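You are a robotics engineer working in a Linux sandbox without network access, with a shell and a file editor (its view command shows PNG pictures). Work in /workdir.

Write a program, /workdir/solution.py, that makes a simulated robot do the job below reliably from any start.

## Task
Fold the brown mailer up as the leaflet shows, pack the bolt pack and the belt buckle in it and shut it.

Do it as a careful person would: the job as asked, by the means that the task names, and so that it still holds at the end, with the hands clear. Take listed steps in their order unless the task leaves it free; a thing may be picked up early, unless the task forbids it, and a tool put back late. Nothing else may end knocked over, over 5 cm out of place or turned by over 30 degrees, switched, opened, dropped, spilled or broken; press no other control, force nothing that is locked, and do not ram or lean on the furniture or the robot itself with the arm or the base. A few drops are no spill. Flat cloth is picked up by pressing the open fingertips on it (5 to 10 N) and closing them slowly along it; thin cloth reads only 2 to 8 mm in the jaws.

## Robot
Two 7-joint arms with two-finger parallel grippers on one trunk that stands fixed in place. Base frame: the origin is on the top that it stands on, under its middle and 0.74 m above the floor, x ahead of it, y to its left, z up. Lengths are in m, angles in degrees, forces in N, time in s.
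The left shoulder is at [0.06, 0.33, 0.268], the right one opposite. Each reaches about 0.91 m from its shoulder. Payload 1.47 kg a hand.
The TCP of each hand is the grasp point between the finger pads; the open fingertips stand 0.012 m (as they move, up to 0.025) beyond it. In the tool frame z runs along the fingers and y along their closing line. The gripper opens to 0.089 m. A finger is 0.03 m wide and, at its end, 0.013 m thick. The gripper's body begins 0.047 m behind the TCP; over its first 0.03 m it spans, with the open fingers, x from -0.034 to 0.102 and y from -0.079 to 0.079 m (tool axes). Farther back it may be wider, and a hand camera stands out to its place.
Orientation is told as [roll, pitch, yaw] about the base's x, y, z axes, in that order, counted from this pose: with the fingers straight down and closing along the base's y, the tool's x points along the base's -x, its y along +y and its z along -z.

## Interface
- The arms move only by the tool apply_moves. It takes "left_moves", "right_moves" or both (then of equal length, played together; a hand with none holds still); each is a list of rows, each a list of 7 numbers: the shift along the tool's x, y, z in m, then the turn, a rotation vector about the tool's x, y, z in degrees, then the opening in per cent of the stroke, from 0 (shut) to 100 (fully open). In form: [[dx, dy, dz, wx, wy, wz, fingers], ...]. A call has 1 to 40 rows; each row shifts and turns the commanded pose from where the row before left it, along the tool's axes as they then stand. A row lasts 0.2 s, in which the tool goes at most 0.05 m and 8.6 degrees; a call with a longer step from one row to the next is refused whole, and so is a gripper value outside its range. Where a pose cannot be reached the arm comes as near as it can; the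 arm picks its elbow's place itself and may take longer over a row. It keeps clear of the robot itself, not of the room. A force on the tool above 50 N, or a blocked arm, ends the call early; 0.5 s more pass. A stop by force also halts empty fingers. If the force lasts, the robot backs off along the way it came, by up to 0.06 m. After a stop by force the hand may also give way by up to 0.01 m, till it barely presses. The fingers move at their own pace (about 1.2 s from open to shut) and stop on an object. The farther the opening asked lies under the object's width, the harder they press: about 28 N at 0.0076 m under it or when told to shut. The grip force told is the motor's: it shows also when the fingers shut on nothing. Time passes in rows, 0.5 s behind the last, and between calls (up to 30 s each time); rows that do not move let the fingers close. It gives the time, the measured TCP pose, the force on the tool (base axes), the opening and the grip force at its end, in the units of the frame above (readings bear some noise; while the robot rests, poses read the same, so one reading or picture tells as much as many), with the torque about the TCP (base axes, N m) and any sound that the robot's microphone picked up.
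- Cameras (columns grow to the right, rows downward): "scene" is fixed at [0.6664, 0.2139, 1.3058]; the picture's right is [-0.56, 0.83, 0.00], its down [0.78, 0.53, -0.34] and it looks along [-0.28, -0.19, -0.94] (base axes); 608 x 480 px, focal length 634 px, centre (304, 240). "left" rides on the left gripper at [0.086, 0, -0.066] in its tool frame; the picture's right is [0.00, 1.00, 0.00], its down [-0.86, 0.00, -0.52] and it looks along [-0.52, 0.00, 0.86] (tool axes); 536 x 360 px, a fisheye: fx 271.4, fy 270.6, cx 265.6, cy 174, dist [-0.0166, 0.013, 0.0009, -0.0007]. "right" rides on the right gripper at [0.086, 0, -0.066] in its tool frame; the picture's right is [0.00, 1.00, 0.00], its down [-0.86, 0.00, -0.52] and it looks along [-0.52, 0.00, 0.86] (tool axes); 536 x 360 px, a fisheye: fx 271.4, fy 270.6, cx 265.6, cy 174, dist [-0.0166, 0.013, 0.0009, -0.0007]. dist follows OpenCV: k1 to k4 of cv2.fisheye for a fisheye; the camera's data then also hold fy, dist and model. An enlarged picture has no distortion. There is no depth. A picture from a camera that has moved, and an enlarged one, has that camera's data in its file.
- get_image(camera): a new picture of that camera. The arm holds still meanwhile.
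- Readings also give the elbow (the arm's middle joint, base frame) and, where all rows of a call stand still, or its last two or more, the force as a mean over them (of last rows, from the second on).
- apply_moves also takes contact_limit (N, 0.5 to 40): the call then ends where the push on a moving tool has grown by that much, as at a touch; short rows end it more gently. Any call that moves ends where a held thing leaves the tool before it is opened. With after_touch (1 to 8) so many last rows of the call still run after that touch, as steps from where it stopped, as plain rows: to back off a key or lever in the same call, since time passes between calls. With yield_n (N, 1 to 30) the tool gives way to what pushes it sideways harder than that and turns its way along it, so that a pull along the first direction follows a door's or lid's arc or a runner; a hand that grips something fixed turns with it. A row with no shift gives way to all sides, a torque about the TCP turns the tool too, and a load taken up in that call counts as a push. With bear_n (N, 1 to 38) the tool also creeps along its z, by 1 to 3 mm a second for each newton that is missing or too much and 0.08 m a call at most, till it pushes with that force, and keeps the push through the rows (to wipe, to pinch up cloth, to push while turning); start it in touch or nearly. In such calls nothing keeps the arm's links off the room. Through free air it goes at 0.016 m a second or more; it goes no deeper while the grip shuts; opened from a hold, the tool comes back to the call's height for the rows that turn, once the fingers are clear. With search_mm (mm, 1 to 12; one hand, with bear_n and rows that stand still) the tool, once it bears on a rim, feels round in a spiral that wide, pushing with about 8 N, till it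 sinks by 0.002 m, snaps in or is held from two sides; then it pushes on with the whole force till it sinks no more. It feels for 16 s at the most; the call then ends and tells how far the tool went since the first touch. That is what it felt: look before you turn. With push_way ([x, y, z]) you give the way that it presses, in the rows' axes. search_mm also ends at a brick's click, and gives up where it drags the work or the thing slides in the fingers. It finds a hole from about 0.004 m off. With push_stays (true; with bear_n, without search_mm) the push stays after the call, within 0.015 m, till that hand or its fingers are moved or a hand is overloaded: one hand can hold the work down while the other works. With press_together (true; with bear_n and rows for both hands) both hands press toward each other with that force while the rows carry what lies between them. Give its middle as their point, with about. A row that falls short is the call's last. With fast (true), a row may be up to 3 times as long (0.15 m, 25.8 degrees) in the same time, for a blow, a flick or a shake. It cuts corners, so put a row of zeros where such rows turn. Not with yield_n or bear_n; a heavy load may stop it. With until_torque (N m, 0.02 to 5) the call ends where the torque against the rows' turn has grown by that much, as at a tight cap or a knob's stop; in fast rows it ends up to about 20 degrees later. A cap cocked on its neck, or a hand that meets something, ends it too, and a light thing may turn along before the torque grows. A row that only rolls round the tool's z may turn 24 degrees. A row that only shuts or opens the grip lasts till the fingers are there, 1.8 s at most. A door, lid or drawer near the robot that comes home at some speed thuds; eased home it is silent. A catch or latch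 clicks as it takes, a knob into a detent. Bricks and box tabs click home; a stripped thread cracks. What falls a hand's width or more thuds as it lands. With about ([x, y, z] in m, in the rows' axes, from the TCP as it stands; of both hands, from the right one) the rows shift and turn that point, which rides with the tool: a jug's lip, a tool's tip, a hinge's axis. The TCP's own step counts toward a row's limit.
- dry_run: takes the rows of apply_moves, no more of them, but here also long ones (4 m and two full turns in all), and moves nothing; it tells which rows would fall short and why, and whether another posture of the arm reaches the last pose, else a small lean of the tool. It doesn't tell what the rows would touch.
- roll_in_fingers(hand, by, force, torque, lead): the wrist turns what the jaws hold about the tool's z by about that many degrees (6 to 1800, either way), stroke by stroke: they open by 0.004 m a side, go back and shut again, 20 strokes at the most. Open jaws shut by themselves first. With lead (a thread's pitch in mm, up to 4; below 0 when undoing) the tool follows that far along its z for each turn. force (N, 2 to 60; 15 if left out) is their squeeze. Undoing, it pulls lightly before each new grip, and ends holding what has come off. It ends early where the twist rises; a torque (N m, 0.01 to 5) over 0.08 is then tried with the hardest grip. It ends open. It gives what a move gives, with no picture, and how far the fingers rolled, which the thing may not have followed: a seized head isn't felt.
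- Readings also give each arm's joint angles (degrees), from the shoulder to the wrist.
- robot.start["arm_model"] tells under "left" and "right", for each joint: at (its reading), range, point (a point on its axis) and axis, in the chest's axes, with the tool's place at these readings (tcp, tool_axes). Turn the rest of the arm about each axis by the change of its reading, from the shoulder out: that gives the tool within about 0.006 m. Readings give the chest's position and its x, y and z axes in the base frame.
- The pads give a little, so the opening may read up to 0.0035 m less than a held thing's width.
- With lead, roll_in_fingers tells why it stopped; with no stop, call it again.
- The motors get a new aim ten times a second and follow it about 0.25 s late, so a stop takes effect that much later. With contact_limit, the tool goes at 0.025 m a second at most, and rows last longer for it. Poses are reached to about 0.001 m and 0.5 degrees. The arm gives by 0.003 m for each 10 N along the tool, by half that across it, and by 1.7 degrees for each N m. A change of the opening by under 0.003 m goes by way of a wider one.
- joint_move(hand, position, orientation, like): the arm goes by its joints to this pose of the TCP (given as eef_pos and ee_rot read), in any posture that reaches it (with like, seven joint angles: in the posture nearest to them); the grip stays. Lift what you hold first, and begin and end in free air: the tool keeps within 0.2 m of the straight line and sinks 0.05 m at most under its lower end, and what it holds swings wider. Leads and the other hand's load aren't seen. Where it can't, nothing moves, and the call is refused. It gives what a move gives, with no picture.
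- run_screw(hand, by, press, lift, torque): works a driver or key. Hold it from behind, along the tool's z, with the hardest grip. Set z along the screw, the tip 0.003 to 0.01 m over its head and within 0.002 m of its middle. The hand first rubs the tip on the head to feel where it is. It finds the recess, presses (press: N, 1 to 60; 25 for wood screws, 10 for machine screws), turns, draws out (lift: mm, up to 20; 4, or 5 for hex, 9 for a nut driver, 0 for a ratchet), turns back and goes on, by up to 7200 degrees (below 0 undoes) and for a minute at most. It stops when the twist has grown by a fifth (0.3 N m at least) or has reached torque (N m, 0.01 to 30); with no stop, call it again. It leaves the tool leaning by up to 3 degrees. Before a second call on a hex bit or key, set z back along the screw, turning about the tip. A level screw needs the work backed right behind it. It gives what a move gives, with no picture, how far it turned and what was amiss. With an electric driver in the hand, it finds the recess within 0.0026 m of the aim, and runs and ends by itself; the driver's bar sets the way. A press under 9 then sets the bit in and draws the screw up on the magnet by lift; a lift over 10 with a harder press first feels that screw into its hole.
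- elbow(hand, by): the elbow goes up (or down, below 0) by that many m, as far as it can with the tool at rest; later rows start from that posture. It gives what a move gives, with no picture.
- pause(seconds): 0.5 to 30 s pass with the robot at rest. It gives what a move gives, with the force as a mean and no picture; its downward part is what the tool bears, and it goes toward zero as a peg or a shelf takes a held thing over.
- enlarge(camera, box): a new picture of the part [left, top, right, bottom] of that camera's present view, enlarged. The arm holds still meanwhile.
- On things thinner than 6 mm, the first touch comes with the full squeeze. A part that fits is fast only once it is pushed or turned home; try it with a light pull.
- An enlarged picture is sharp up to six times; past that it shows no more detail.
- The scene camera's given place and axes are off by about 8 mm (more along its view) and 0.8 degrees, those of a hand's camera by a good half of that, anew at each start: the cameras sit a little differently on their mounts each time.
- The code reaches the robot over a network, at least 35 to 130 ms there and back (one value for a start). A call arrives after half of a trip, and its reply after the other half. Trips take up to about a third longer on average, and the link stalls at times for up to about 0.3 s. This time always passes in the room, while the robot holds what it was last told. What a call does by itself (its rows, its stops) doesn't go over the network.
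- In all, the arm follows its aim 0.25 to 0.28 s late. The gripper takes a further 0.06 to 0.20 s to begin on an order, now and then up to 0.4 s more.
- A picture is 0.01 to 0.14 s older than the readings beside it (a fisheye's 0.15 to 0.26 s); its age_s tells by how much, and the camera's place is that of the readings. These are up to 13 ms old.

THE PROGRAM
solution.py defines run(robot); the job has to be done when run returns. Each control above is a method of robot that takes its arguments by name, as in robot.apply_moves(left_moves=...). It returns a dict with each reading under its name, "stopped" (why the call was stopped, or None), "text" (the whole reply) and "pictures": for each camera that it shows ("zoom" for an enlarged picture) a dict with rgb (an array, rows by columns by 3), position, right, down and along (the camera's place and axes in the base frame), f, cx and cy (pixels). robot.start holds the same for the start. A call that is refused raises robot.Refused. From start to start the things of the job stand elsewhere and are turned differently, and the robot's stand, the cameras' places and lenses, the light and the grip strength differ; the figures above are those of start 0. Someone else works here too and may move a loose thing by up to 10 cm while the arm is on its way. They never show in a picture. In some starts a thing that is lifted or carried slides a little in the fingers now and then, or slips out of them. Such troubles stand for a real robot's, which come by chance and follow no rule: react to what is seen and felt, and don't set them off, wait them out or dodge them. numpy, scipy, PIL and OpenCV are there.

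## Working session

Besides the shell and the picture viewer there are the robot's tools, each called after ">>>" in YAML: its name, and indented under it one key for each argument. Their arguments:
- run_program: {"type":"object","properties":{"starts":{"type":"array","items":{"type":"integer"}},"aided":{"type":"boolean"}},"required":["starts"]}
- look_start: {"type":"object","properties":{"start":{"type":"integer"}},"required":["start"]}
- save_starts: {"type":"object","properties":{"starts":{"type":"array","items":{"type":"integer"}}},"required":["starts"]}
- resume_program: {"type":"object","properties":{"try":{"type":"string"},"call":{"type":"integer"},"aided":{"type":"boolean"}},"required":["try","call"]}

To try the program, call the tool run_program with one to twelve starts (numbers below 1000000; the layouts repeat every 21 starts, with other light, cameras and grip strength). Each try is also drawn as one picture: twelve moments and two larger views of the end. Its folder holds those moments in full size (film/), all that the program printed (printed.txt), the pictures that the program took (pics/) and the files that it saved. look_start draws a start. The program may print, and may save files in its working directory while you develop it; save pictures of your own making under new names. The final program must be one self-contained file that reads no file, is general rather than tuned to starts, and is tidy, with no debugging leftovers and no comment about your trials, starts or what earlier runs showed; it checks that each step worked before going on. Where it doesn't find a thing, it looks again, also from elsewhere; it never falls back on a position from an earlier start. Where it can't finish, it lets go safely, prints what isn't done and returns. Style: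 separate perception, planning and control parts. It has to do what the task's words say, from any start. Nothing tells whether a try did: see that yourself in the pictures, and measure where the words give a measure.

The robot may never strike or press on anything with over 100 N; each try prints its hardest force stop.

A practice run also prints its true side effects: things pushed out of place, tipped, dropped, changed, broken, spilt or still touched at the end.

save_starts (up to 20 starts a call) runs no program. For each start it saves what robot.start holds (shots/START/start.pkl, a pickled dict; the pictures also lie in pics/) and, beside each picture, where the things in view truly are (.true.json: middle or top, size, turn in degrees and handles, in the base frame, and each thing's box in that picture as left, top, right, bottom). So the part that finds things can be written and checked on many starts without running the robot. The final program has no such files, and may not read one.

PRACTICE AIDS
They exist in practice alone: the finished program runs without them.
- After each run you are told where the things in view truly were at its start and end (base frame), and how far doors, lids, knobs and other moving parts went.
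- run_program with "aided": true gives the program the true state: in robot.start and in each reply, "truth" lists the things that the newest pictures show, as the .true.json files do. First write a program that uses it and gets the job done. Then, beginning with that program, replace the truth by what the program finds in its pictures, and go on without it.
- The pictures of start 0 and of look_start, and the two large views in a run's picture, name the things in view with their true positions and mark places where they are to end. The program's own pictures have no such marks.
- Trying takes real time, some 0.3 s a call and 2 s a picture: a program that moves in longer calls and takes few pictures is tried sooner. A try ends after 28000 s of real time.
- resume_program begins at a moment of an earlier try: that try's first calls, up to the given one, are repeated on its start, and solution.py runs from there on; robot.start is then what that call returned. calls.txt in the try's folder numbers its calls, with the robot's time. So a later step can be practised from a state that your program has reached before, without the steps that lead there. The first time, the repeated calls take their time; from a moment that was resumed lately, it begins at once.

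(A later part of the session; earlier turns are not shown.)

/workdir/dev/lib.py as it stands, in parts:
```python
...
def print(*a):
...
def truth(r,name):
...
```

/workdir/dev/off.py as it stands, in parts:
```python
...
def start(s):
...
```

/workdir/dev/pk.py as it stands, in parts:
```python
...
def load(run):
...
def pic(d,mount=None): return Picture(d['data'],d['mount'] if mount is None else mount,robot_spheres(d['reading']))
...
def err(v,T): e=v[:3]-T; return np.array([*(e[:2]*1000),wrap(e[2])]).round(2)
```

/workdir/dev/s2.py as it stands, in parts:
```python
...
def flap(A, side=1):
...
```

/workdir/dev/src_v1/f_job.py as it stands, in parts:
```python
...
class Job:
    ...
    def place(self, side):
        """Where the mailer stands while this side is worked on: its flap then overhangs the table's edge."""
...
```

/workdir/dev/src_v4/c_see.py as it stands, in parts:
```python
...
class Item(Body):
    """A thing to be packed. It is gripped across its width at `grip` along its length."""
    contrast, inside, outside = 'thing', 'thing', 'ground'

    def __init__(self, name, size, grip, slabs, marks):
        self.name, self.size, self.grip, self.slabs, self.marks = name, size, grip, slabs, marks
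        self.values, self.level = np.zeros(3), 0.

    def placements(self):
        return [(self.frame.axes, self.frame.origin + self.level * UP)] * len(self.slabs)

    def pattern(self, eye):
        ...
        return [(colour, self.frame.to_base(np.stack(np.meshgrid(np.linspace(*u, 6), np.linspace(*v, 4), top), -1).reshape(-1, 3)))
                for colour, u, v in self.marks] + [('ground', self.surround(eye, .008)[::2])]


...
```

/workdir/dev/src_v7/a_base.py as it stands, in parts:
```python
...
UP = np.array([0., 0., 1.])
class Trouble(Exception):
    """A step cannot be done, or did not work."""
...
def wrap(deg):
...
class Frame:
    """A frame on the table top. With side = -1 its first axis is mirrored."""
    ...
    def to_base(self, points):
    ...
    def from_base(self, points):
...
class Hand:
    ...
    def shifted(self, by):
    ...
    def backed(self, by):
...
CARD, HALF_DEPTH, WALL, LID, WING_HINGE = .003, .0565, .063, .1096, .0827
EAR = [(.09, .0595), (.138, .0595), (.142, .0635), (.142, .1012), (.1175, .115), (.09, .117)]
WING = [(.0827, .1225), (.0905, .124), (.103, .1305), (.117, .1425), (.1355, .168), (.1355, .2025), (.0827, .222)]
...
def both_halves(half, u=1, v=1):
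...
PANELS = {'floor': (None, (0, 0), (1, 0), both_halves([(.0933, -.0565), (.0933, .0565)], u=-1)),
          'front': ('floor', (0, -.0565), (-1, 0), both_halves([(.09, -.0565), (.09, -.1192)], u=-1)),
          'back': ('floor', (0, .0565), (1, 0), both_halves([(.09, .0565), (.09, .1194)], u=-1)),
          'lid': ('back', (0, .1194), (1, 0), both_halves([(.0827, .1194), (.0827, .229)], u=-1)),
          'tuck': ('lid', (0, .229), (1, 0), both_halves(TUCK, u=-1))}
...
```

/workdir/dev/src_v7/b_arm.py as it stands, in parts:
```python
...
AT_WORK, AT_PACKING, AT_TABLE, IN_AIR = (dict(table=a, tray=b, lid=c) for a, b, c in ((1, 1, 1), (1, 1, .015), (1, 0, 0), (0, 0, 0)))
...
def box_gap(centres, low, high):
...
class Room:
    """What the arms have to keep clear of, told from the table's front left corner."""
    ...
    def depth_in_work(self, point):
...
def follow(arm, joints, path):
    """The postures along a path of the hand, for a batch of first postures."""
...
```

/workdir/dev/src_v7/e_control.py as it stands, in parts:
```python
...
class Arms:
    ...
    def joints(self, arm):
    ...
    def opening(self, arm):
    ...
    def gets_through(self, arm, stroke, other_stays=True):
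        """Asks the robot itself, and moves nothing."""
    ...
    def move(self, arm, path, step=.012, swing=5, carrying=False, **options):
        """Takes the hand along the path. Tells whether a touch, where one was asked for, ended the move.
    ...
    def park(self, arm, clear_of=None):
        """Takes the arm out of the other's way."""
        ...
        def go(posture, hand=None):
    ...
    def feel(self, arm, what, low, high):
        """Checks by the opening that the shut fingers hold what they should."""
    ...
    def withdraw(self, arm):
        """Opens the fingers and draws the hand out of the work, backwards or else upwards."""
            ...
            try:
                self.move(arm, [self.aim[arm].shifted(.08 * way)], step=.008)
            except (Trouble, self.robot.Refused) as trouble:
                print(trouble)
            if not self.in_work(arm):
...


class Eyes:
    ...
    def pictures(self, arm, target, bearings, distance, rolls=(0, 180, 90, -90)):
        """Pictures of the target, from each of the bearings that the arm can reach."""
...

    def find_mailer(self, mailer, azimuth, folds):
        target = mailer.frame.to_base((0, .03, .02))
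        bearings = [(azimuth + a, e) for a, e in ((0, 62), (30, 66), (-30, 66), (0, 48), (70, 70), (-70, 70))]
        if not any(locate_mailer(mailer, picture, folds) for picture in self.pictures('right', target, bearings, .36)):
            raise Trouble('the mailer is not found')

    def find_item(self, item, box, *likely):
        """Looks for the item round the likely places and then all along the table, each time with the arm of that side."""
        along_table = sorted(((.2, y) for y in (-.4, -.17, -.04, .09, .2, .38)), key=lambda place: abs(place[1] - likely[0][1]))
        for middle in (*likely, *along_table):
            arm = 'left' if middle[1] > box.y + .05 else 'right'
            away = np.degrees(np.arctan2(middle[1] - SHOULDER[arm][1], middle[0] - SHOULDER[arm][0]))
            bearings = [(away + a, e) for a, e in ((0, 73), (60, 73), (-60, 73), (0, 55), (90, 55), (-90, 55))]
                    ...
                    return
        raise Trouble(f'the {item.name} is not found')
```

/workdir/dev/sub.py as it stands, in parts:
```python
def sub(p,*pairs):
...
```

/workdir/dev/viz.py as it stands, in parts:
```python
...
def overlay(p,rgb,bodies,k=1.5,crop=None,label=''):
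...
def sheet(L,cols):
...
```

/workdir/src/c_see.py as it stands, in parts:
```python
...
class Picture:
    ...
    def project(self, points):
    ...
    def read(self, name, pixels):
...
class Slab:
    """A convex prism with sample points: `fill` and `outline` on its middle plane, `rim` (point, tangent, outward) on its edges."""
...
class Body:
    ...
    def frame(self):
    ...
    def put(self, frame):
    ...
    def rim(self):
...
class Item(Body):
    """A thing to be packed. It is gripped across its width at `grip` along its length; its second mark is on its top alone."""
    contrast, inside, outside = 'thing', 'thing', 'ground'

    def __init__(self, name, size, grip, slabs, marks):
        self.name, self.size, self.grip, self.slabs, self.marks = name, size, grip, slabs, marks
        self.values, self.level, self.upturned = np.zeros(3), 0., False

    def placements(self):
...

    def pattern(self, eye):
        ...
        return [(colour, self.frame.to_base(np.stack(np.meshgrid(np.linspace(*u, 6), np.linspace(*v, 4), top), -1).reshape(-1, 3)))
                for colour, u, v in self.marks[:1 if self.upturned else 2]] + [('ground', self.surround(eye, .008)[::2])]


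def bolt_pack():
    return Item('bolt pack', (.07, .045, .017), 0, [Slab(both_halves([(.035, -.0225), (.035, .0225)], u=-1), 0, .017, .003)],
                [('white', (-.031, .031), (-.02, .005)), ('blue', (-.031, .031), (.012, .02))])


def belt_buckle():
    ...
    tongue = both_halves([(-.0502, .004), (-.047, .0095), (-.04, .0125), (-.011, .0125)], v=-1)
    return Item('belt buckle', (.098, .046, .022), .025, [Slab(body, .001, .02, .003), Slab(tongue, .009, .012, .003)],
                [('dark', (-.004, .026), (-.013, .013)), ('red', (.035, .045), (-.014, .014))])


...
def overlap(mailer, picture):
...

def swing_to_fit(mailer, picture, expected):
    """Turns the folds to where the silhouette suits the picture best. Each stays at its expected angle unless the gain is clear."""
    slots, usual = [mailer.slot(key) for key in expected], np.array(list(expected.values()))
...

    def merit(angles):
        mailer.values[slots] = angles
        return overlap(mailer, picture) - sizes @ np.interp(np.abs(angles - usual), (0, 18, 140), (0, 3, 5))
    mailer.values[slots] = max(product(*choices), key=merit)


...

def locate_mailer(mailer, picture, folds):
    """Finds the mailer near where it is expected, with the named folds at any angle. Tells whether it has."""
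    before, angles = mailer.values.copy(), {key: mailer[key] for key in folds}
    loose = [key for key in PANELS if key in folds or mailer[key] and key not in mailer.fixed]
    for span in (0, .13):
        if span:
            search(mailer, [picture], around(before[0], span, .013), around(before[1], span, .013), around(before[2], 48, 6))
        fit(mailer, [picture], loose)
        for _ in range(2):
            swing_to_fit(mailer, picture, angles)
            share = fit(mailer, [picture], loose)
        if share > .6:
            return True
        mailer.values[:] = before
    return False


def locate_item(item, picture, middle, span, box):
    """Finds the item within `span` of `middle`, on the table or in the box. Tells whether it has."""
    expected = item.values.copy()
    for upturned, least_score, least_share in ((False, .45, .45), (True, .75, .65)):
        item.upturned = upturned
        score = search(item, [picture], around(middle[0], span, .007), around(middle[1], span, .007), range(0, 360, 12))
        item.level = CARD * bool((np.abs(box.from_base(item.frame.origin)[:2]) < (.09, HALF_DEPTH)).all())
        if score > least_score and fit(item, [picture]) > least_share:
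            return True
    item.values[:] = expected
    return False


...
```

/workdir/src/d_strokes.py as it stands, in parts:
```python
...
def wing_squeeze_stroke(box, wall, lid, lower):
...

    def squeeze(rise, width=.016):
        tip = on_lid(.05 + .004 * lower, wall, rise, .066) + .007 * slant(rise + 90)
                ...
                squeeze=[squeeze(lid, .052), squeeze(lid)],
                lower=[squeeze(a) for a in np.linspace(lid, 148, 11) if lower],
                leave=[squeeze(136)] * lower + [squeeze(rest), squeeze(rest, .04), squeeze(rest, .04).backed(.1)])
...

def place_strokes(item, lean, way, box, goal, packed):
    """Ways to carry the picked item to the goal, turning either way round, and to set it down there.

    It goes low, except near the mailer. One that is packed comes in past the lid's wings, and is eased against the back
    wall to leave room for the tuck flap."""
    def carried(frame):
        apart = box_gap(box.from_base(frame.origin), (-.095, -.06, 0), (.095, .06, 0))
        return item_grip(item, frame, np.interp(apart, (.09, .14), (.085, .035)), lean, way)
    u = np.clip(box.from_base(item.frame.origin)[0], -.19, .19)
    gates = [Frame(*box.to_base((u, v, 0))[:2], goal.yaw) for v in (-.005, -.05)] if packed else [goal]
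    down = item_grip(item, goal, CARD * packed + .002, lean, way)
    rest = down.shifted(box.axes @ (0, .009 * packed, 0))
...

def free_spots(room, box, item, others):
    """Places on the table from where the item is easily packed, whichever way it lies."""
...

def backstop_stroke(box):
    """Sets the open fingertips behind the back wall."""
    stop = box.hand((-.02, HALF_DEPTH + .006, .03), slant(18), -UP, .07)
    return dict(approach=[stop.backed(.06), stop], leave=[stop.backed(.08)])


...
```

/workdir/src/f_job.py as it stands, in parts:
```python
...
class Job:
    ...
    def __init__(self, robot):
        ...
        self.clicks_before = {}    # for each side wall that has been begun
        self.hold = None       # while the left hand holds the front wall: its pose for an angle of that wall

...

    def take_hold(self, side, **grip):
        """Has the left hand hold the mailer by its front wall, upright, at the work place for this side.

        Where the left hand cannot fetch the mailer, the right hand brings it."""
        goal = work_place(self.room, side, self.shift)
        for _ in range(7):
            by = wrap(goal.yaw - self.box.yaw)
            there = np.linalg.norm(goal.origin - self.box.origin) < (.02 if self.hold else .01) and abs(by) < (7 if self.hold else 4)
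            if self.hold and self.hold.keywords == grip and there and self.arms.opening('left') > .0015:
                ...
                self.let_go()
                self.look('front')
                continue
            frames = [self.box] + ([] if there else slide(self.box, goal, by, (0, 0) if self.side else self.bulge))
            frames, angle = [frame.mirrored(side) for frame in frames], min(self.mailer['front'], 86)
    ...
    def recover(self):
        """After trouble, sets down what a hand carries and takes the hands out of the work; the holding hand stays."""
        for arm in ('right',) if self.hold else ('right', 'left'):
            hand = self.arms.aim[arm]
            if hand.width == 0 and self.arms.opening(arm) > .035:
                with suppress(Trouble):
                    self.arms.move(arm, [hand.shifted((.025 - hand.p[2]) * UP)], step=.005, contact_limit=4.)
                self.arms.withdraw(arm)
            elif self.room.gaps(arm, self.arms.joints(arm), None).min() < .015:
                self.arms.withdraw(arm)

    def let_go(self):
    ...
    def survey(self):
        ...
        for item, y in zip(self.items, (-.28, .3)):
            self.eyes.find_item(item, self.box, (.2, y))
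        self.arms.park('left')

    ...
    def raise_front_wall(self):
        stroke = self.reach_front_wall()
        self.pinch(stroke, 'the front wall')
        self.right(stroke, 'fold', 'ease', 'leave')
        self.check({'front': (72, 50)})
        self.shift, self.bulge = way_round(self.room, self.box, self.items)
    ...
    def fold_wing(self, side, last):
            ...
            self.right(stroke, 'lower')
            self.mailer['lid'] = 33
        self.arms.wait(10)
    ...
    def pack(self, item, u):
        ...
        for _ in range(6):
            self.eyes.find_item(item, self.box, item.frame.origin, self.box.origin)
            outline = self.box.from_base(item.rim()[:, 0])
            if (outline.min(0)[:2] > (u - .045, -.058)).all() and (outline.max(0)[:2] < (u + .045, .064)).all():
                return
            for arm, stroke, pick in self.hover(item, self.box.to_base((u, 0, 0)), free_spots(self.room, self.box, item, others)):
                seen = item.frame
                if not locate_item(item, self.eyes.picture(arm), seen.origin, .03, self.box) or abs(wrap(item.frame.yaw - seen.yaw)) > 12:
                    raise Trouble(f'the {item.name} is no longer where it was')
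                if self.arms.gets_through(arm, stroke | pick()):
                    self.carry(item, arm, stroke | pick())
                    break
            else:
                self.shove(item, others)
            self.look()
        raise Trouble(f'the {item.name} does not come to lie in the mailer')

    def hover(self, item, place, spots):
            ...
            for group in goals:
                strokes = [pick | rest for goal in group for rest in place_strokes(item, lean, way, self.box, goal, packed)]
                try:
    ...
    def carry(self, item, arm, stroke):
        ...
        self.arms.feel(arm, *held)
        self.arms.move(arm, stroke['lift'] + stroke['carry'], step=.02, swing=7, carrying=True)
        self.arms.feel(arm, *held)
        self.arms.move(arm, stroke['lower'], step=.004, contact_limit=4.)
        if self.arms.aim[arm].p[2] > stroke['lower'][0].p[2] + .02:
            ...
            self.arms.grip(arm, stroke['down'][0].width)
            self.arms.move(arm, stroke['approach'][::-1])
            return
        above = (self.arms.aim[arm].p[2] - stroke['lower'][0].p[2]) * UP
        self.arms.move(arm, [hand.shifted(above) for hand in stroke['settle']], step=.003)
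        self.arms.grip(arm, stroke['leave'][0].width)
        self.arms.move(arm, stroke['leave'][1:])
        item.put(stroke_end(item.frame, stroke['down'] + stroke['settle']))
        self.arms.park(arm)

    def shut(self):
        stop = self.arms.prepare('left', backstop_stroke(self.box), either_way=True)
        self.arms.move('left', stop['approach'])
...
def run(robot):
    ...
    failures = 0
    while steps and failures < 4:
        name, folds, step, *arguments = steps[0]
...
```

View /workdir/pics/a.png

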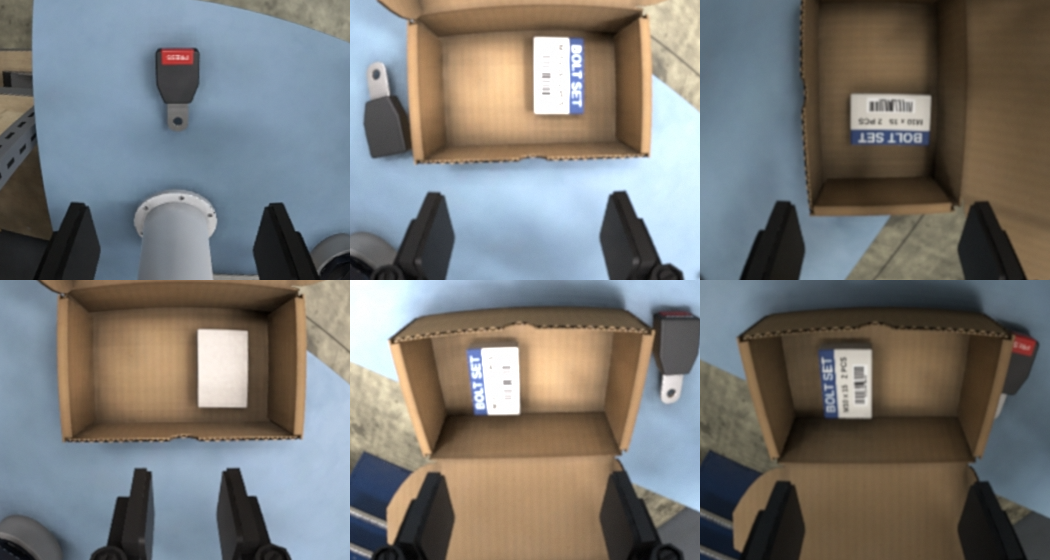

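```bash
cd /workdir; export OMP_NUM_THREADS=1 OPENBLAS_NUM_THREADS=1; cp -r src dev/src_v8; cat > /tmp/ed1.py <<'E'
exec(open('/workdir/dev/sub.py').read())
sub('src/a_base.py',
("""EAR = [(.09, .0595)""","""TRAY = (-.097, -.062, -1), (.097, .062, .07)
EAR = [(.09, .0595)"""))
sub('src/c_see.py',
('''def swing_to_fit(mailer, picture, expected):
    """Turns the folds to where the silhouette suits the picture best.''','''def swing_to_fit(mailer, pictures, expected):
    """Turns the folds to where the silhouette suits the pictures best.'''),
("return overlap(mailer, picture) - sizes @","return sum(overlap(mailer, picture) for picture in pictures) - sizes @"),
('''def locate_mailer(mailer, picture, folds):
    """Finds the mailer near where it is expected, with the named folds at any angle. Tells whether it has."""
    before, angles = mailer.values.copy(), {key: mailer[key] for key in folds}
    loose = [key for key in PANELS if key in folds or mailer[key] and key not in mailer.fixed]
    for span in (0, .13):
        if span:
            search(mailer, [picture], around(before[0], span, .013), around(before[1], span, .013), around(before[2], 48, 6))
        fit(mailer, [picture], loose)
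        for _ in range(2):
            swing_to_fit(mailer, picture, angles)
            share = fit(mailer, [picture], loose)
''','''def locate_mailer(mailer, pictures, expected):
    """Finds the mailer near its last place, with the folds in `expected` at that or any other angle. Tells whether it has."""
    before = mailer.values.copy()
    loose = [key for key in PANELS if key in expected or mailer[key] and key not in mailer.fixed]
    for span in (0, .13):
        if span:
            search(mailer, pictures, around(before[0], span, .013), around(before[1], span, .013), around(before[2], 48, 6))
        fit(mailer, pictures, loose)
        for _ in range(2):
            swing_to_fit(mailer, pictures, expected)
            share = fit(mailer, pictures, loose)
'''),
('''    """A thing to be packed. It is gripped across its width at `grip` along its length; its second mark is on its top alone."""
    contrast, inside, outside = 'thing', 'thing', 'ground'

    def __init__(self, name, size, grip, slabs, marks):
        self.name, self.size, self.grip, self.slabs, self.marks = name, size, grip, slabs, marks
        self.values, self.level, self.upturned = np.zeros(3), 0., False
''','''    """A thing to be packed. It is gripped across its width at `grip` along its length.

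    It has a size, slabs and coloured marks on its top for each way to lie: face up, face down and on its side."""
    contrast, inside, outside = 'thing', 'thing', 'ground'

    def __init__(self, name, grip, *shapes):
        self.name, self.grip, self.shapes = name, grip, shapes
        self.values, self.level = np.zeros(3), 0.
        self.size, self.slabs, self.marks = shapes[0]
'''),
("self.marks[:1 if self.upturned else 2]]","self.marks]"),
('''def bolt_pack():
    return Item('bolt pack', (.07, .045, .017), 0, [Slab(both_halves([(.035, -.0225), (.035, .0225)], u=-1), 0, .017, .003)],
                [('white', (-.031, .031), (-.02, .005)), ('blue', (-.031, .031), (.012, .02))])
''','''def block(start, end, width, low, high):
    return Slab(both_halves([(start, width / 2), (end, width / 2)], v=-1), low, high, .003)


def bolt_pack():
    flat = (.07, .045, .017), [block(-.035, .035, .045, 0, .017)]
    marks = [('white', (-.031, .031), (-.02, .005)), ('blue', (-.031, .031), (.012, .02))]
    return Item('bolt pack', 0, (*flat, marks), (*flat, marks[:1]),
                ((.07, .017, .045), [block(-.035, .035, .017, 0, .045)], [('white', (-.031, .031), (-.005, .005))]))
'''),
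('''    return Item('belt buckle', (.098, .046, .022), .025, [Slab(body, .001, .02, .003), Slab(tongue, .009, .012, .003)],
                [('dark', (-.004, .026), (-.013, .013)), ('red', (.035, .045), (-.014, .014))])
''','''    flat = (.098, .046, .022), [Slab(body, .001, .02, .003), Slab(tongue, .009, .012, .003)]
    marks = [('dark', (-.004, .026), (-.013, .013)), ('red', (.035, .045), (-.014, .014))]
    edgewise = [block(.004, .05, .02, 0, .045), block(-.011, .004, .02, .006, .039), block(-.049, -.011, .003, .011, .034)]
    return Item('belt buckle', .025, (*flat, marks), (*flat, marks[:1]),
                ((.098, .021, .046), edgewise, [('dark', (.005, .044), (-.005, .005))]))
'''),
('''    expected = item.values.copy()
    for upturned, least_score, least_share in ((False, .45, .45), (True, .75, .65)):
        item.upturned = upturned
        score = search(item, [picture], around(middle[0], span, .007), around(middle[1], span, .007), range(0, 360, 12))
        item.level = CARD * bool((np.abs(box.from_base(item.frame.origin)[:2]) < (.09, HALF_DEPTH)).all())
        if score > least_score and fit(item, [picture]) > least_share:
            return True
    item.values[:] = expected
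    return False
''','''    best = 0, item.values.copy(), (item.size, item.slabs, item.marks), 0.
    for shape, least_score, least_share in zip(item.shapes, (.45, .75, .7), (.45, .65, .6)):
        item.size, item.slabs, item.marks = shape
        score = search(item, [picture], around(middle[0], span, .007), around(middle[1], span, .007), range(0, 360, 12))
        item.level = CARD * bool((np.abs(box.from_base(item.frame.origin)[:2]) < (.09, HALF_DEPTH)).all())
        share = fit(item, [picture]) if score > least_score else 0
        if share > max(least_share, best[0]):
            best = share, item.values.copy(), shape, item.level
            if shape is item.shapes[0]:
                break
    share, item.values[:], (item.size, item.slabs, item.marks), item.level = best
    return share > 0
'''))
sub('src/d_strokes.py',
('''    def squeeze(rise, width=.016):''','''    def squeeze(rise, width=.012 if lower else .014):'''),
("np.linspace(lid, 148, 11) if lower]","np.linspace(lid, 151, 11) if lower]"),
('''def place_strokes(item, lean, way, box, goal, packed):''','''def place_strokes(room, box, item, lean, way, goal, packed):'''),
('''    It goes low, except near the mailer. One that is packed comes in past the lid's wings, and is eased against the back
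    wall to leave room for the tuck flap."""
    def carried(frame):
        apart = box_gap(box.from_base(frame.origin), (-.095, -.06, 0), (.095, .06, 0))
        return item_grip(item, frame, np.interp(apart, (.09, .14), (.085, .035)), lean, way)
    u = np.clip(box.from_base(item.frame.origin)[0], -.19, .19)
    gates = [Frame(*box.to_base((u, v, 0))[:2], goal.yaw) for v in (-.005, -.05)] if packed else [goal]
''','''    It stays over the table and goes low, except near the mailer. One that is packed comes in past the lid's wings, and is
    eased against the back wall to leave room for the tuck flap."""
    def carried(frame):
        apart = box_gap(box.from_base(frame.origin), *TRAY)
        return item_grip(item, frame, np.interp(apart, (.09, .14), (.085, .035)), lean, way)
    u = box.from_base(item.frame.origin)[0]
    gates = [box.to_base((np.clip(u, -.19, most), v, 0)) for most, v in ((.19, -.005), (.12, -.05), (.19, -.09))]
    gates = [Frame(x, y, goal.yaw) for x, y, _ in gates if x < max(room.front - .04, goal.x + .01)] if packed else [goal]
'''),
('''def free_spots(''','''def hemmed_in(box, item):
    """Whether the mailer leaves no room for the hand round an item that lies beside it."""
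    span = item.frame.to_base([(item.grip + along, across, 0) for along in (-.025, .025) for across in (-.08, 0, .08)])
    return not item.level and box_gap(box.from_base(span), *TRAY).min() < .008


def touching(item, others):
    """Whether another item lies where a finger has to go."""
    fingers = item.frame.to_base([(item.grip, across, .01) for across in (-.04, .04)])
    return any(cdist(fingers, other.rim()[:, 0]).min() < .02 for other in others if not other.level)


def free_spots('''),
('''def backstop_stroke(box):
    """Sets the open fingertips behind the back wall."""
    stop = box.hand((-.02, HALF_DEPTH + .006, .03), slant(18), -UP, .07)
    return dict(approach=[stop.backed(.06), stop], leave=[stop.backed(.08)])
''','''def backstop_strokes(box):
    """Ways to set the open fingertips behind the back wall, with the camera out of the other hand's way."""
    stops = [box.hand((-.02, HALF_DEPTH + .006, .03), slant(rise), camera, .07) for rise, camera in ((18, -UP), (8, UP))]
    return [dict(approach=[stop.backed(.06), stop], leave=[stop.backed(.08)]) for stop in stops]
'''))
sub('src/e_control.py',
('''            try:
                self.move(arm, [self.aim[arm].shifted(.08 * way)], step=.008)
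''','''            path = [self.aim[arm], self.aim[arm].shifted(.08 * way)]
            gaps = self.room.gaps(arm, follow(arm, self.joints(arm), path)[0][:, 0], None)[:len(self.room.fixed)].min(0)
            if gaps.min() < min(.004, gaps[0] - .001):
                continue
            try:
                self.move(arm, path[1:], step=.008)
'''),
('''    def find_mailer(self, mailer, azimuth, folds):
        target = mailer.frame.to_base((0, .03, .02))
        bearings = [(azimuth + a, e) for a, e in ((0, 62), (30, 66), (-30, 66), (0, 48), (70, 70), (-70, 70))]
        if not any(locate_mailer(mailer, picture, folds) for picture in self.pictures('right', target, bearings, .36)):
            raise Trouble('the mailer is not found')
''','''    def find_mailer(self, mailer, azimuth, folds):
        """Sees where the mailer is and how these folds stand. A fold that isn't as expected is seen from a second side too."""
        target, expected, good = mailer.frame.to_base((0, .03, .02)), {key: mailer[key] for key in folds}, []
        bearings = [(azimuth + a, e) for a, e in ((0, 62), (30, 66), (-30, 66), (0, 48), (70, 70), (-70, 70))]
        for picture in self.pictures('right', target, bearings, .36):
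            if locate_mailer(mailer, good + [picture], expected):
                if good or all(abs(mailer[key] - angle) < 15 for key, angle in expected.items()):
                    return
                good.append(picture)
        if not good:
            raise Trouble('the mailer is not found')
'''),
('''        """Looks for the item round the likely places and then all along the table, each time with the arm of that side."""''',
'''        """Looks for the item round the likely places and then all along the table. Tells whether it is found."""'''),
('''                    return
        raise Trouble(f'the {item.name} is not found')''','''                    return True
        return False'''))
sub('src/f_job.py',
('''        self.hold = None       # while''','''        self.carrier = None    # the arm that has picked an item up
        self.hold = None       # while'''),
('''        for arm in ('right',) if self.hold else ('right', 'left'):
            hand = self.arms.aim[arm]
            if hand.width == 0 and self.arms.opening(arm) > .035:
                with suppress(Trouble):
                    self.arms.move(arm, [hand.shifted((.025 - hand.p[2]) * UP)], step=.005, contact_limit=4.)
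                self.arms.withdraw(arm)
            elif self.room.gaps(arm, self.arms.joints(arm), None).min() < .015:
                self.arms.withdraw(arm)
''','''        carrier, self.carrier = self.carrier, None
        for arm in ('right',) if self.hold else ('right', 'left'):
            hand = self.arms.aim[arm]
            if arm == carrier and self.arms.opening(arm) > .01:
                with suppress(Trouble):
                    self.arms.move(arm, [hand.shifted((.025 - hand.p[2]) * UP)], step=.005, contact_limit=4.)
                self.arms.withdraw(arm)
            elif hand.p[2] < .1 or self.room.depth_in_work(hand.p) > -.04:
                self.arms.withdraw(arm)
'''),
('''            self.eyes.find_item(item, self.box, (.2, y))
''','''            if not self.eyes.find_item(item, self.box, (.2, y)):
                raise Trouble(f'the {item.name} is not found')
'''),
('''            self.look('front')
            angle = self.mailer['front']
''','''            self.look(*['front'] if self.mailer['front'] else [])
            angle = self.mailer['front']
'''),
('''        self.pinch(stroke, 'the front wall')
''','''        self.pinch(stroke, 'the front wall')
        self.mailer['front'] = 40
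'''),
("self.mailer['lid'] = 33","self.mailer['lid'] = 29"),
('''            self.eyes.find_item(item, self.box, item.frame.origin, self.box.origin)
            outline = self.box.from_base(item.rim()[:, 0])
            if (outline.min(0)[:2] > (u - .045, -.058)).all() and (outline.max(0)[:2] < (u + .045, .064)).all():
                return
            for arm, stroke, pick in self.hover(item, self.box.to_base((u, 0, 0)), free_spots(self.room, self.box, item, others)):
                seen = item.frame
                if not locate_item(item, self.eyes.picture(arm), seen.origin, .03, self.box) or abs(wrap(item.frame.yaw - seen.yaw)) > 12:
                    raise Trouble(f'the {item.name} is no longer where it was')
                if self.arms.gets_through(arm, stroke | pick()):
                    self.carry(item, arm, stroke | pick())
                    break
            else:
                self.shove(item, others)
            self.look()
        raise Trouble(f'the {item.name} does not come to lie in the mailer')
''','''            found = self.eyes.find_item(item, self.box, item.frame.origin, self.box.origin)
            outline = self.box.from_base(item.rim()[:, 0])[:, :2]
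            if found and (outline > (u - .045, -.058)).all() and (outline < (u + .045, .064)).all():
                return
            if hemmed_in(self.box, item):
                self.make_room(item)
            elif not found:
                raise Trouble(f'the {item.name} is not found')
            elif touching(item, others) or not self.fetch(item, u, others):
                self.shove(item, others)
            self.look()
        raise Trouble(f'the {item.name} does not come to lie in the mailer')

    def make_room(self, item):
        """Slides the mailer away from the item."""
        places = [Frame(self.box.x, self.box.y + by, self.box.yaw) for by in (-.08, .08)]
        self.hold_at(max(places, key=lambda place: box_gap(place.from_base(item.frame.origin), *TRAY)), 1)
        self.let_go()

    def fetch(self, item, u, others):
        """Carries the item to its place in the mailer, or else to a free spot. Tells whether an arm could reach it."""
        for arm, stroke, pick in self.hover(item, self.box.to_base((u, 0, 0)), free_spots(self.room, self.box, item, others)):
            seen, size = item.frame, item.size
            found = locate_item(item, self.eyes.picture(arm), seen.origin, .03, self.box)
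            if not found or item.size != size or abs(wrap(item.frame.yaw - seen.yaw)) > 12:
                raise Trouble(f'the {item.name} is no longer where it was')
            if self.arms.gets_through(arm, stroke | pick()):
                self.carry(item, arm, stroke | pick())
                return True
        return False
'''),
("place_strokes(item, lean, way, self.box, goal, packed)","place_strokes(self.room, self.box, item, lean, way, goal, packed)"),
('''        self.arms.move(arm, stroke['lift'] + stroke['carry'], step=.02, swing=7, carrying=True)
        self.arms.feel(arm, *held)
''','''        self.carrier, start = arm, item.frame
        try:
            self.arms.move(arm, stroke['lift'] + stroke['carry'], step=.02, swing=7, carrying=True)
        finally:
            item.put(stroke_end(start, stroke['down'] + [self.arms.aim[arm]]))
        self.arms.feel(arm, *held)
'''),
('''            self.arms.move(arm, stroke['approach'][::-1])
            return
        above = (self.arms.aim[arm].p[2] - stroke['lower'][0].p[2]) * UP
        self.arms.move(arm, [hand.shifted(above) for hand in stroke['settle']], step=.003)
        self.arms.grip(arm, stroke['leave'][0].width)
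        self.arms.move(arm, stroke['leave'][1:])
        item.put(stroke_end(item.frame, stroke['down'] + stroke['settle']))
        self.arms.park(arm)
''','''            self.arms.move(arm, stroke['approach'][::-1])
            item.put(start)
        else:
            above = (self.arms.aim[arm].p[2] - stroke['lower'][0].p[2]) * UP
            self.arms.move(arm, [hand.shifted(above) for hand in stroke['settle']], step=.003)
            self.arms.grip(arm, stroke['leave'][0].width)
            self.arms.move(arm, stroke['leave'][1:])
        self.carrier = None
        self.arms.park(arm)
'''),
("backstop_stroke(self.box), either_way=True)","*backstop_strokes(self.box))"),
('''    def take_hold(self, side, **grip):
        """Has the left hand hold the mailer by its front wall, upright, at the work place for this side.

        Where the left hand cannot fetch the mailer, the right hand brings it."""
        goal = work_place(self.room, side, self.shift)
''','''    def take_hold(self, side, **grip):
        self.hold_at(work_place(self.room, side, self.shift), side, **grip)

    def hold_at(self, goal, side, **grip):
        """Has the left hand hold the mailer by its front wall, upright, at the goal.

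        Where the left hand cannot fetch the mailer, the right hand brings it."""
'''),
("while steps and failures < 4:","while steps and failures < 5:"),
)
E
python3 /tmp/ed1.py; cat dev/t38.py; python3 - <<'E'
import pickle,glob
z=[]
for f in glob.glob('/workdir/shots/*/start.pkl'):
    r=pickle.load(open(f,'rb')); z+=[r['left_eef_pos'][2],r['right_eef_pos'][2]]
print(min(z),max(z),len(z))
E
```

```text
# packing dry run with given or random item places
exec(open("/workdir/dev/t37.py").read().split("if __name__")[0]); import io,contextlib
def one(a):
    global locate_item
    (xe,ye),shift,P,B=a; job=setup(xe,ye,shift,14 if ye>.5 else 0); t0=time.time(); buf=io.StringIO()
    for it,v in zip(job.items,(P,B)): it.put(Frame(*v))
    R=job.arms.robot; R.q={'left':np.array([-10,17,60,128,0,80,0.]),'right':np.array([10,-17,-12,128,-4,68,0.])} if 0 else R.q
    locate_item=lambda it,*a:True; Eyes.picture=lambda e,a:None; Arms.feel=lambda *a:None; Job.look=lambda *a:None; Eyes.find_item=lambda *a:None
    def prep(a,arm,*st,**k):
        who=sys._getframe(1).f_code.co_name
        try: o=_prep(a,arm,*st,**k)
        except NoWay:
            print('-'+who[:4]+arm[0],end=' '); raise
        if who=='prepare_past': f=sys._getframe(2).f_locals; print('[%s %d %d %s %.0f]'%(arm[0],f['lean'],f['way'],'box' if f['packed'] else np.round(f['group'][0].origin[:2],2),1000*f['margin']) if 'lean' in f else '[SHOVE %s]'%arm[0],end=' ')
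        return o
    Arms.prepare=prep
    with contextlib.redirect_stdout(buf):
        try:
            job.arms.room=Room(.37,.54 if ye>.5 else .49); job.mind(); job.arms.park('right'); job.arms.prepare('left',dict(a=[Frame(0,0,0).hand((.4,.1,.4),UP,U,.08)]),either_way=True,at=IN_AIR); job.arms.room=Room(xe,ye); job.mind(); job.arms.park('left')
            for it,u in zip(job.items,(.03,-.031)): job.pack(it,u); it.level=CARD; print('|',end=' ')
        except Trouble as e: print('FAIL',e)
    return '%s %.2f P%s B%s cpu%.0f '%((xe,ye),shift,np.round(P,2),np.round(B,2),time.time()-t0)+buf.getvalue().strip()[:300]
if __name__=='__main__':
    cases=[]
    for s in eval(sys.argv[1]):
        if s<42:
            r=start(s); g=lambda n:(lambda t:(*t['centre'][:2],t['yaw']) if t else (.2,.38,30))(truth(r,n)); cases.append((CORNER[s%21],0,g('bolt pack'),g('belt buckle')))
        else:
            rng=np.random.default_rng(s); xe,ye=CORNER[rng.integers(21)]
            while 1:
                P=rng.uniform((.08,-.45,0),(xe-.05,-.17,360)); B=rng.uniform((.04,.17,0),(xe-.05,ye-.06,360))
                if np.hypot(P[0]-.06,P[1]+.33)>.11 and np.hypot(B[0]-.06,B[1]-.33)>.11 and box_gap(work_place(Room(xe,ye),1,0).from_base((*P[:2],0)),(-.1,-.06,-1),(.1,.06,1))>.045: break
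            cases.append(((xe,ye),0,P,B))
    for s,o in zip(eval(sys.argv[1]),Pool(2,maxtasksperchild=1).imap(one,cases)): print(s,o,flush=True)
0.2114 0.4013 280
```

```bash
cd /workdir; export OMP_NUM_THREADS=1 OPENBLAS_NUM_THREADS=1; sed -i 's/Eyes.find_item=lambda \*a:None/Eyes.find_item=lambda *a:True/' dev/t38.py; time timeout 570 python3 dev/t38.py "list(range(21))" 2>&1 | sed 's/P\[[^]]*\] B\[[^]]*\]//' | cut -c1-200
```

```text
multiprocessing.pool.RemoteTraceback: 
"""
Traceback (most recent call last):
  File "/workdir/dev/t38.py", line 20, in one
    for it,u in zip(job.items,(.03,-.031)): job.pack(it,u); it.level=CARD; print('|',end=' ')
                                            ~~~~~~~~^^^^^^
  File "/workdir/src/f_job.py", line 325, in pack
    elif touching(item, others) or not self.fetch(item, u, others):
                                       ~~~~~~~~~~^^^^^^^^^^^^^^^^^
  File "/workdir/src/f_job.py", line 338, in fetch
    for arm, stroke, pick in self.hover(item, self.box.to_base((u, 0, 0)), free_spots(self.room, self.box, item, others)):
                             ~~~~~~~~~~^^^^^^^^^^^^^^^^^^^^^^^^^^^^^^^^^^^^^^^^^^^^^^^^^^^^^^^^^^^^^^^^^^^^^^^^^^^^^^^^^^
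  File "/workdir/src/f_job.py", line 362, in hover
    stroke = self.arms.prepare_past(arm, strokes, at, .014)
  File "/workdir/src/e_control.py", line 118, in prepare_past
    return self.prepare(arm, *strokes, at=at, margin=margin)
           ~~~~~~~~~~~~^^^^^^^^^^^^^^^^^^^^^^^^^^^^^^^^^^^^^
  File "/workdir/dev/t38.py", line 14, in prep
    if who=='prepare_past': f=sys._getframe(2).f_locals; print('[%s %d %d %s %.0f]'%(arm[0],f['lean'],f['way'],'box' if f['packed'] else np.round(f['group'][0].origin[:2],2),1000*f['margin']) if 'lean
                                                                                                                                                                                   ~^^^^^^^^^^
KeyError: "local variable ''margin'' is not defined"
"""

The above exception was the direct cause of the following exception:

Traceback (most recent call last):
  File "/workdir/dev/t38.py", line 34, in <module>
    for s,o in zip(eval(sys.argv[1]),Pool(2,maxtasksperchild=1).imap(one,cases)): print(s,o,flush=True)
               ~~~^^^^^^^^^^^^^^^^^^^^^^^^^^^^^^^^^^^^^^^^^^^^^^^^^^^^^^^^^^^^^^
KeyError: "local variable ''margin'' is not defined"
real	0m3.352s
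user	0m5.104s
sys	0m0.423s
```

```bash
cd /workdir; export OMP_NUM_THREADS=1 OPENBLAS_NUM_THREADS=1; sed -i "s/1000\*f\['margin'\]/14/" dev/t38.py; time timeout 570 python3 dev/t38.py "list(range(21))" 2>&1 | sed 's/P\[[^]]*\] B\[[^]]*\]//; s/ 14\]/]/g' | cut -c1-160 | tail -25
```

```text
0 (0.37, 0.49) 0.00  cpu9 [l 0 1 box] | [r 0 1 box] |
1 (0.32, 0.39) 0.00  cpu32 [l -20 1 [ 0.26 -0.3 ]] [l 0 1 box] | [r -20 1 [0.26 0.2 ]] [r 0 1 box] |
2 (0.37, 0.44) 0.00  cpu28 [r 0 -1 [ 0.29 -0.3 ]] [l 0 1 box] | [r -50 1 [0.21 0.17]] [r 0 1 box] |
3 (0.32, 0.39) 0.00  cpu42 [r 0 1 [ 0.26 -0.3 ]] [l 0 1 box] | [SHOVE r] [r 0 1 box] |
4 (0.37, 0.44) 0.00  cpu17 [r -20 -1 [ 0.29 -0.36]] [r 0 1 box] | [r 0 1 box] |
5 (0.37, 0.39) 0.00  cpu7 [r 0 1 box] | [r 0 1 box] |
6 (0.32, 0.39) 0.00  cpu69 [r -20 1 [ 0.26 -0.3 ]] [l 0 1 box] | [SHOVE r] [r -20 1 [0.26 0.2 ]] [r 0 1 box] |
7 (0.37, 0.44) 0.00  cpu18 [l 0 1 box] | [SHOVE l] [r 0 1 box] |
8 (0.37, 0.44) 0.00  cpu25 [r 20 1 [ 0.29 -0.3 ]] [l 0 1 box] | [l -35 -1 [0.29 0.2 ]] [r 0 1 box] |
9 (0.37, 0.54) 0.00  cpu35 [r -20 -1 [ 0.29 -0.3 ]] [l 0 1 box] | [l 0 1 [0.29 0.2 ]] [r 0 1 box] |
10 (0.37, 0.39) 0.00  cpu28 !! kin right [ True] -0.009 [ 51. -55. -50. 162. -37.  86.  19.]
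[r 20 1 [ 0.29 -0.3 ]]   !! kin right [ True] -0.009 [ 51. -55. -50. 162. -37.  86.  19.]
  !! kin right [ True] -0.008 [ 50. -55. -52. 165. -39.  84.  19.]
  !! kin right [ True] -0.004 [ 49. -54. -55. 167. -41.  82.  19.]
  !! kin
11 (0.37, 0.54) 0.00  cpu32 [SHOVE l] [r -20 1 [ 0.29 -0.3 ]] [l 0 1 box] | [r 0 1 [0.29 0.2 ]] [r 0 1 box] |
12 (0.37, 0.54) 0.00  cpu35 [l 20 -1 [ 0.29 -0.3 ]] [l 0 1 box] | [l 0 -1 [0.29 0.2 ]] [r 0 1 box] |
13 (0.37, 0.49) 0.00  cpu8 [l 0 1 box] | [l 0 1 box] |
14 (0.37, 0.54) 0.00  cpu14 [l 0 1 box] | [l 0 -1 [0.29 0.2 ]] [r 0 1 box] |
15 (0.37, 0.49) 0.00  cpu13 [r -20 1 [ 0.29 -0.3 ]] [l 0 1 box] | [r 0 1 box] |
16 (0.37, 0.49) 0.00  cpu14 [l 0 1 box] | [r 20 1 [0.21 0.17]] [r 0 1 box] |
17 (0.37, 0.54) 0.00  cpu17 FAIL the mailer does not come to its work place
18 (0.37, 0.44) 0.00  cpu44 [l 0 1 box] | [SHOVE l] [l 0 1 [0.29 0.2 ]] [r 0 1 box] |
19 (0.37, 0.54) 0.00  cpu17 [l 0 1 box] | [l 0 1 [0.29 0.2 ]] [r 0 1 box] |
20 (0.37, 0.54) 0.00  cpu15 [l 0 1 box] | [l 0 1 [0.29 0.2 ]] [r 0 1 box] |
real	4m24.115s
user	8m21.257s
sys	0m9.806s
```

```bash
cd /workdir; export OMP_NUM_THREADS=1 OPENBLAS_NUM_THREADS=1; grep -n "kin" -B3 dev/fake.py | cut -c1-240 | head -20; cat > dev/t98.py <<'E'
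exec(open('/workdir/dev/pk.py').read())
L=[]
for run,ns,name in(('064_start103',range(54,64),'belt buckle'),('064_start104',range(69,74),'belt buckle'),('064_start103',range(37,42),'bolt pack')):
    for n in ns:
        try: d=pickle.load(open(f'/workdir/runs/{run}/p{n:02d}.pkl','rb'))
        except FileNotFoundError: continue
        t=truth(d,name); it=belt_buckle() if 'buck' in name else bolt_pack(); box=Frame(*d['mailer'][:3])
        try: p=pic(d)
        except NoWay: continue
        ok=locate_item(it,p,box.origin,.16,box)
        print(run,n,ok,[i for i,s in enumerate(it.shapes) if s[2] is it.marks],t and t['tilt'],t and err(it.values,np.r_[t['centre'][:2],t['yaw']]))
E
python3 dev/t98.py
```

```text
1:# own rough MuJoCo model of card + floating grippers, with the robot's API (kinematic arms)
--
82-            if ('.' in a)!=('.' in b):
83-                mujoco.mj_contactForce(m,d,i,f); a,b=(a,b) if '.' in a else (b,a); k=a+':'+SHORT(b); s.seen[k]=max(s.seen.get(k,0),f[0])
84-    def teleport(s,h):
85:        b,qa,da,act,fy=s.ids[h]; s.aim[h]=s.cmd[h]; s.d.qpos[qa:qa+3]=s.cmd[h][0]; s.d.qpos[qa+3:qa+7]=Rotation.from_matrix(s.cmd[h][1]).as_quat(scalar_first=True); mujoco.mj_kinematics(s.m,s.d)
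--
118-                    if any(abs(s.w[h]-(s.g[h] or -.006))>1e-4 for h in W) and s.physics: s.run(.1)
119-            for h in W:
120-                q,ok=solve(h,Hand(*s.cmd[h],0),s.q[h],10); s.q[h]=q[0]; g=s.room.gap(h,q,s.q[OTHER[h]],AT_WORK)[0]; s.mingap=min(s.mingap,g)
121:                if not ok[0] or g<.003: print('  !! kin',h,ok,'%.3f'%g,np.round(q[0]))
064_start103 54 False [0] 90 [-246.  -32.  161.]
064_start103 55 False [0] 90 [-246.  -32.  161.]
064_start103 56 False [0] 90 [-246.  -32.  161.]
064_start103 57 False [0] 90 [-246.  -32.  161.]
064_start103 58 False [0] 90 [-246.  -32.  161.]
064_start103 59 False [0] 90 [-246.  -32.  161.]
064_start103 60 False [0] 90 [-246.  -32.  161.]
064_start103 61 False [0] 90 [-246.  -32.  161.]
064_start103 62 False [0] 90 [-246.  -32.  161.]
064_start103 63 False [0] 90 [-246.  -32.  161.]
064_start104 69 True [1] 180 [-0.54 -0.36  2.44]
064_start104 70 False [0] 180 [-203.  -49.  141.]
064_start104 71 False [0] 180 [-203.  -49.  141.]
064_start104 72 False [0] 180 [-203.  -49.  141.]
064_start104 73 False [0] 180 [-203.  -49.  141.]
064_start103 37 False [0] 180 [-303.  101.  151.]
064_start103 38 False [0] 180 [-303.  101.  151.]
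064_start103 39 True [1] 180 [  1.     2.61 179.98]
064_start103 40 True [1] 180 [  -0.75   -2.8  -179.82]
064_start103 41 False [0] 180 [-303.  101.  151.]
```

```bash
cd /workdir; export OMP_NUM_THREADS=1 OPENBLAS_NUM_THREADS=1; cat > dev/t98.py <<'E'
exec(open('/workdir/dev/pk.py').read())
print(Room(.37,.39).gaps('right',np.array([51,-55,-50,162,-37,86,19.]),None,AT_TABLE)[:,0].round(3))
L=[]
for run,ns,name in(('064_start103',range(54,60),'belt buckle'),('064_start104',range(70,74),'belt buckle'),('064_start103',(37,41),'bolt pack')):
    for n in ns:
        d=pickle.load(open(f'/workdir/runs/{run}/p{n:02d}.pkl','rb'))
        t=truth(d,name); it=belt_buckle() if 'buck' in name else bolt_pack(); box=Frame(*d['mailer'][:3]); p=pic(d); out=[]
        for k,sh in enumerate(it.shapes):
            it.size,it.slabs,it.marks=sh
            sc=search(it,[p],around(box.x,.16,.007),around(box.y,.16,.007),range(0,360,12)); f=fit(it,[p])
            out.append('%.2f/%.2f/%.0f'%(sc,f,1000*np.linalg.norm(it.values[:2]-t['centre'][:2])))
        k={90:2,180:1}[t['tilt']]; it.size,it.slabs,it.marks=it.shapes[k]; it.values[:]=*t['centre'][:2],t['yaw']
        c=p.project(it.frame.origin); c=np.clip(c,70,(466,290))
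        L.append(overlay(p,d['data']['rgb'],[it],k=1.5,crop=(c[0]-70,c[1]-70,c[0]+70,c[1]+70),label=str(n)).resize((210,210)))
        print(run,n,out)
sheet(L,6)
E
python3 dev/t98.py
```

```text
[0.68  0.81  0.683 0.707 0.776 0.213 0.097 0.035 0.324 0.286 0.155 0.197 0.568 0.074 0.089 0.172 0.477]
064_start103 54 ['0.21/0.00/104', '0.64/0.20/46', '0.93/0.24/3']
064_start103 55 ['0.20/0.00/238', '0.33/0.00/238', '0.39/0.00/294']
064_start103 56 ['0.22/0.00/65', '0.60/0.37/11', '0.88/0.00/49']
064_start103 57 ['0.25/0.00/163', '0.60/0.30/146', '0.73/0.00/99']
064_start103 58 ['0.26/0.00/215', '0.52/0.00/213', '0.67/0.29/214']
064_start103 59 ['0.00/0.00/284', '0.00/0.00/284', '0.00/0.00/284']
064_start104 70 ['0.24/0.00/234', '0.57/0.00/36', '0.95/0.23/23']
064_start104 71 ['0.30/0.00/38', '0.95/0.00/38', '0.93/0.00/41']
064_start104 72 ['0.25/0.00/281', '0.59/0.00/193', '0.66/0.00/183']
064_start104 73 ['0.25/0.00/274', '0.84/0.53/1', '1.00/0.00/47']
064_start103 37 ['0.33/0.57/2', '1.00/0.57/2', '0.67/0.30/1']
064_start103 41 ['0.33/0.53/2', '1.00/0.53/2', '0.84/0.57/5']
```

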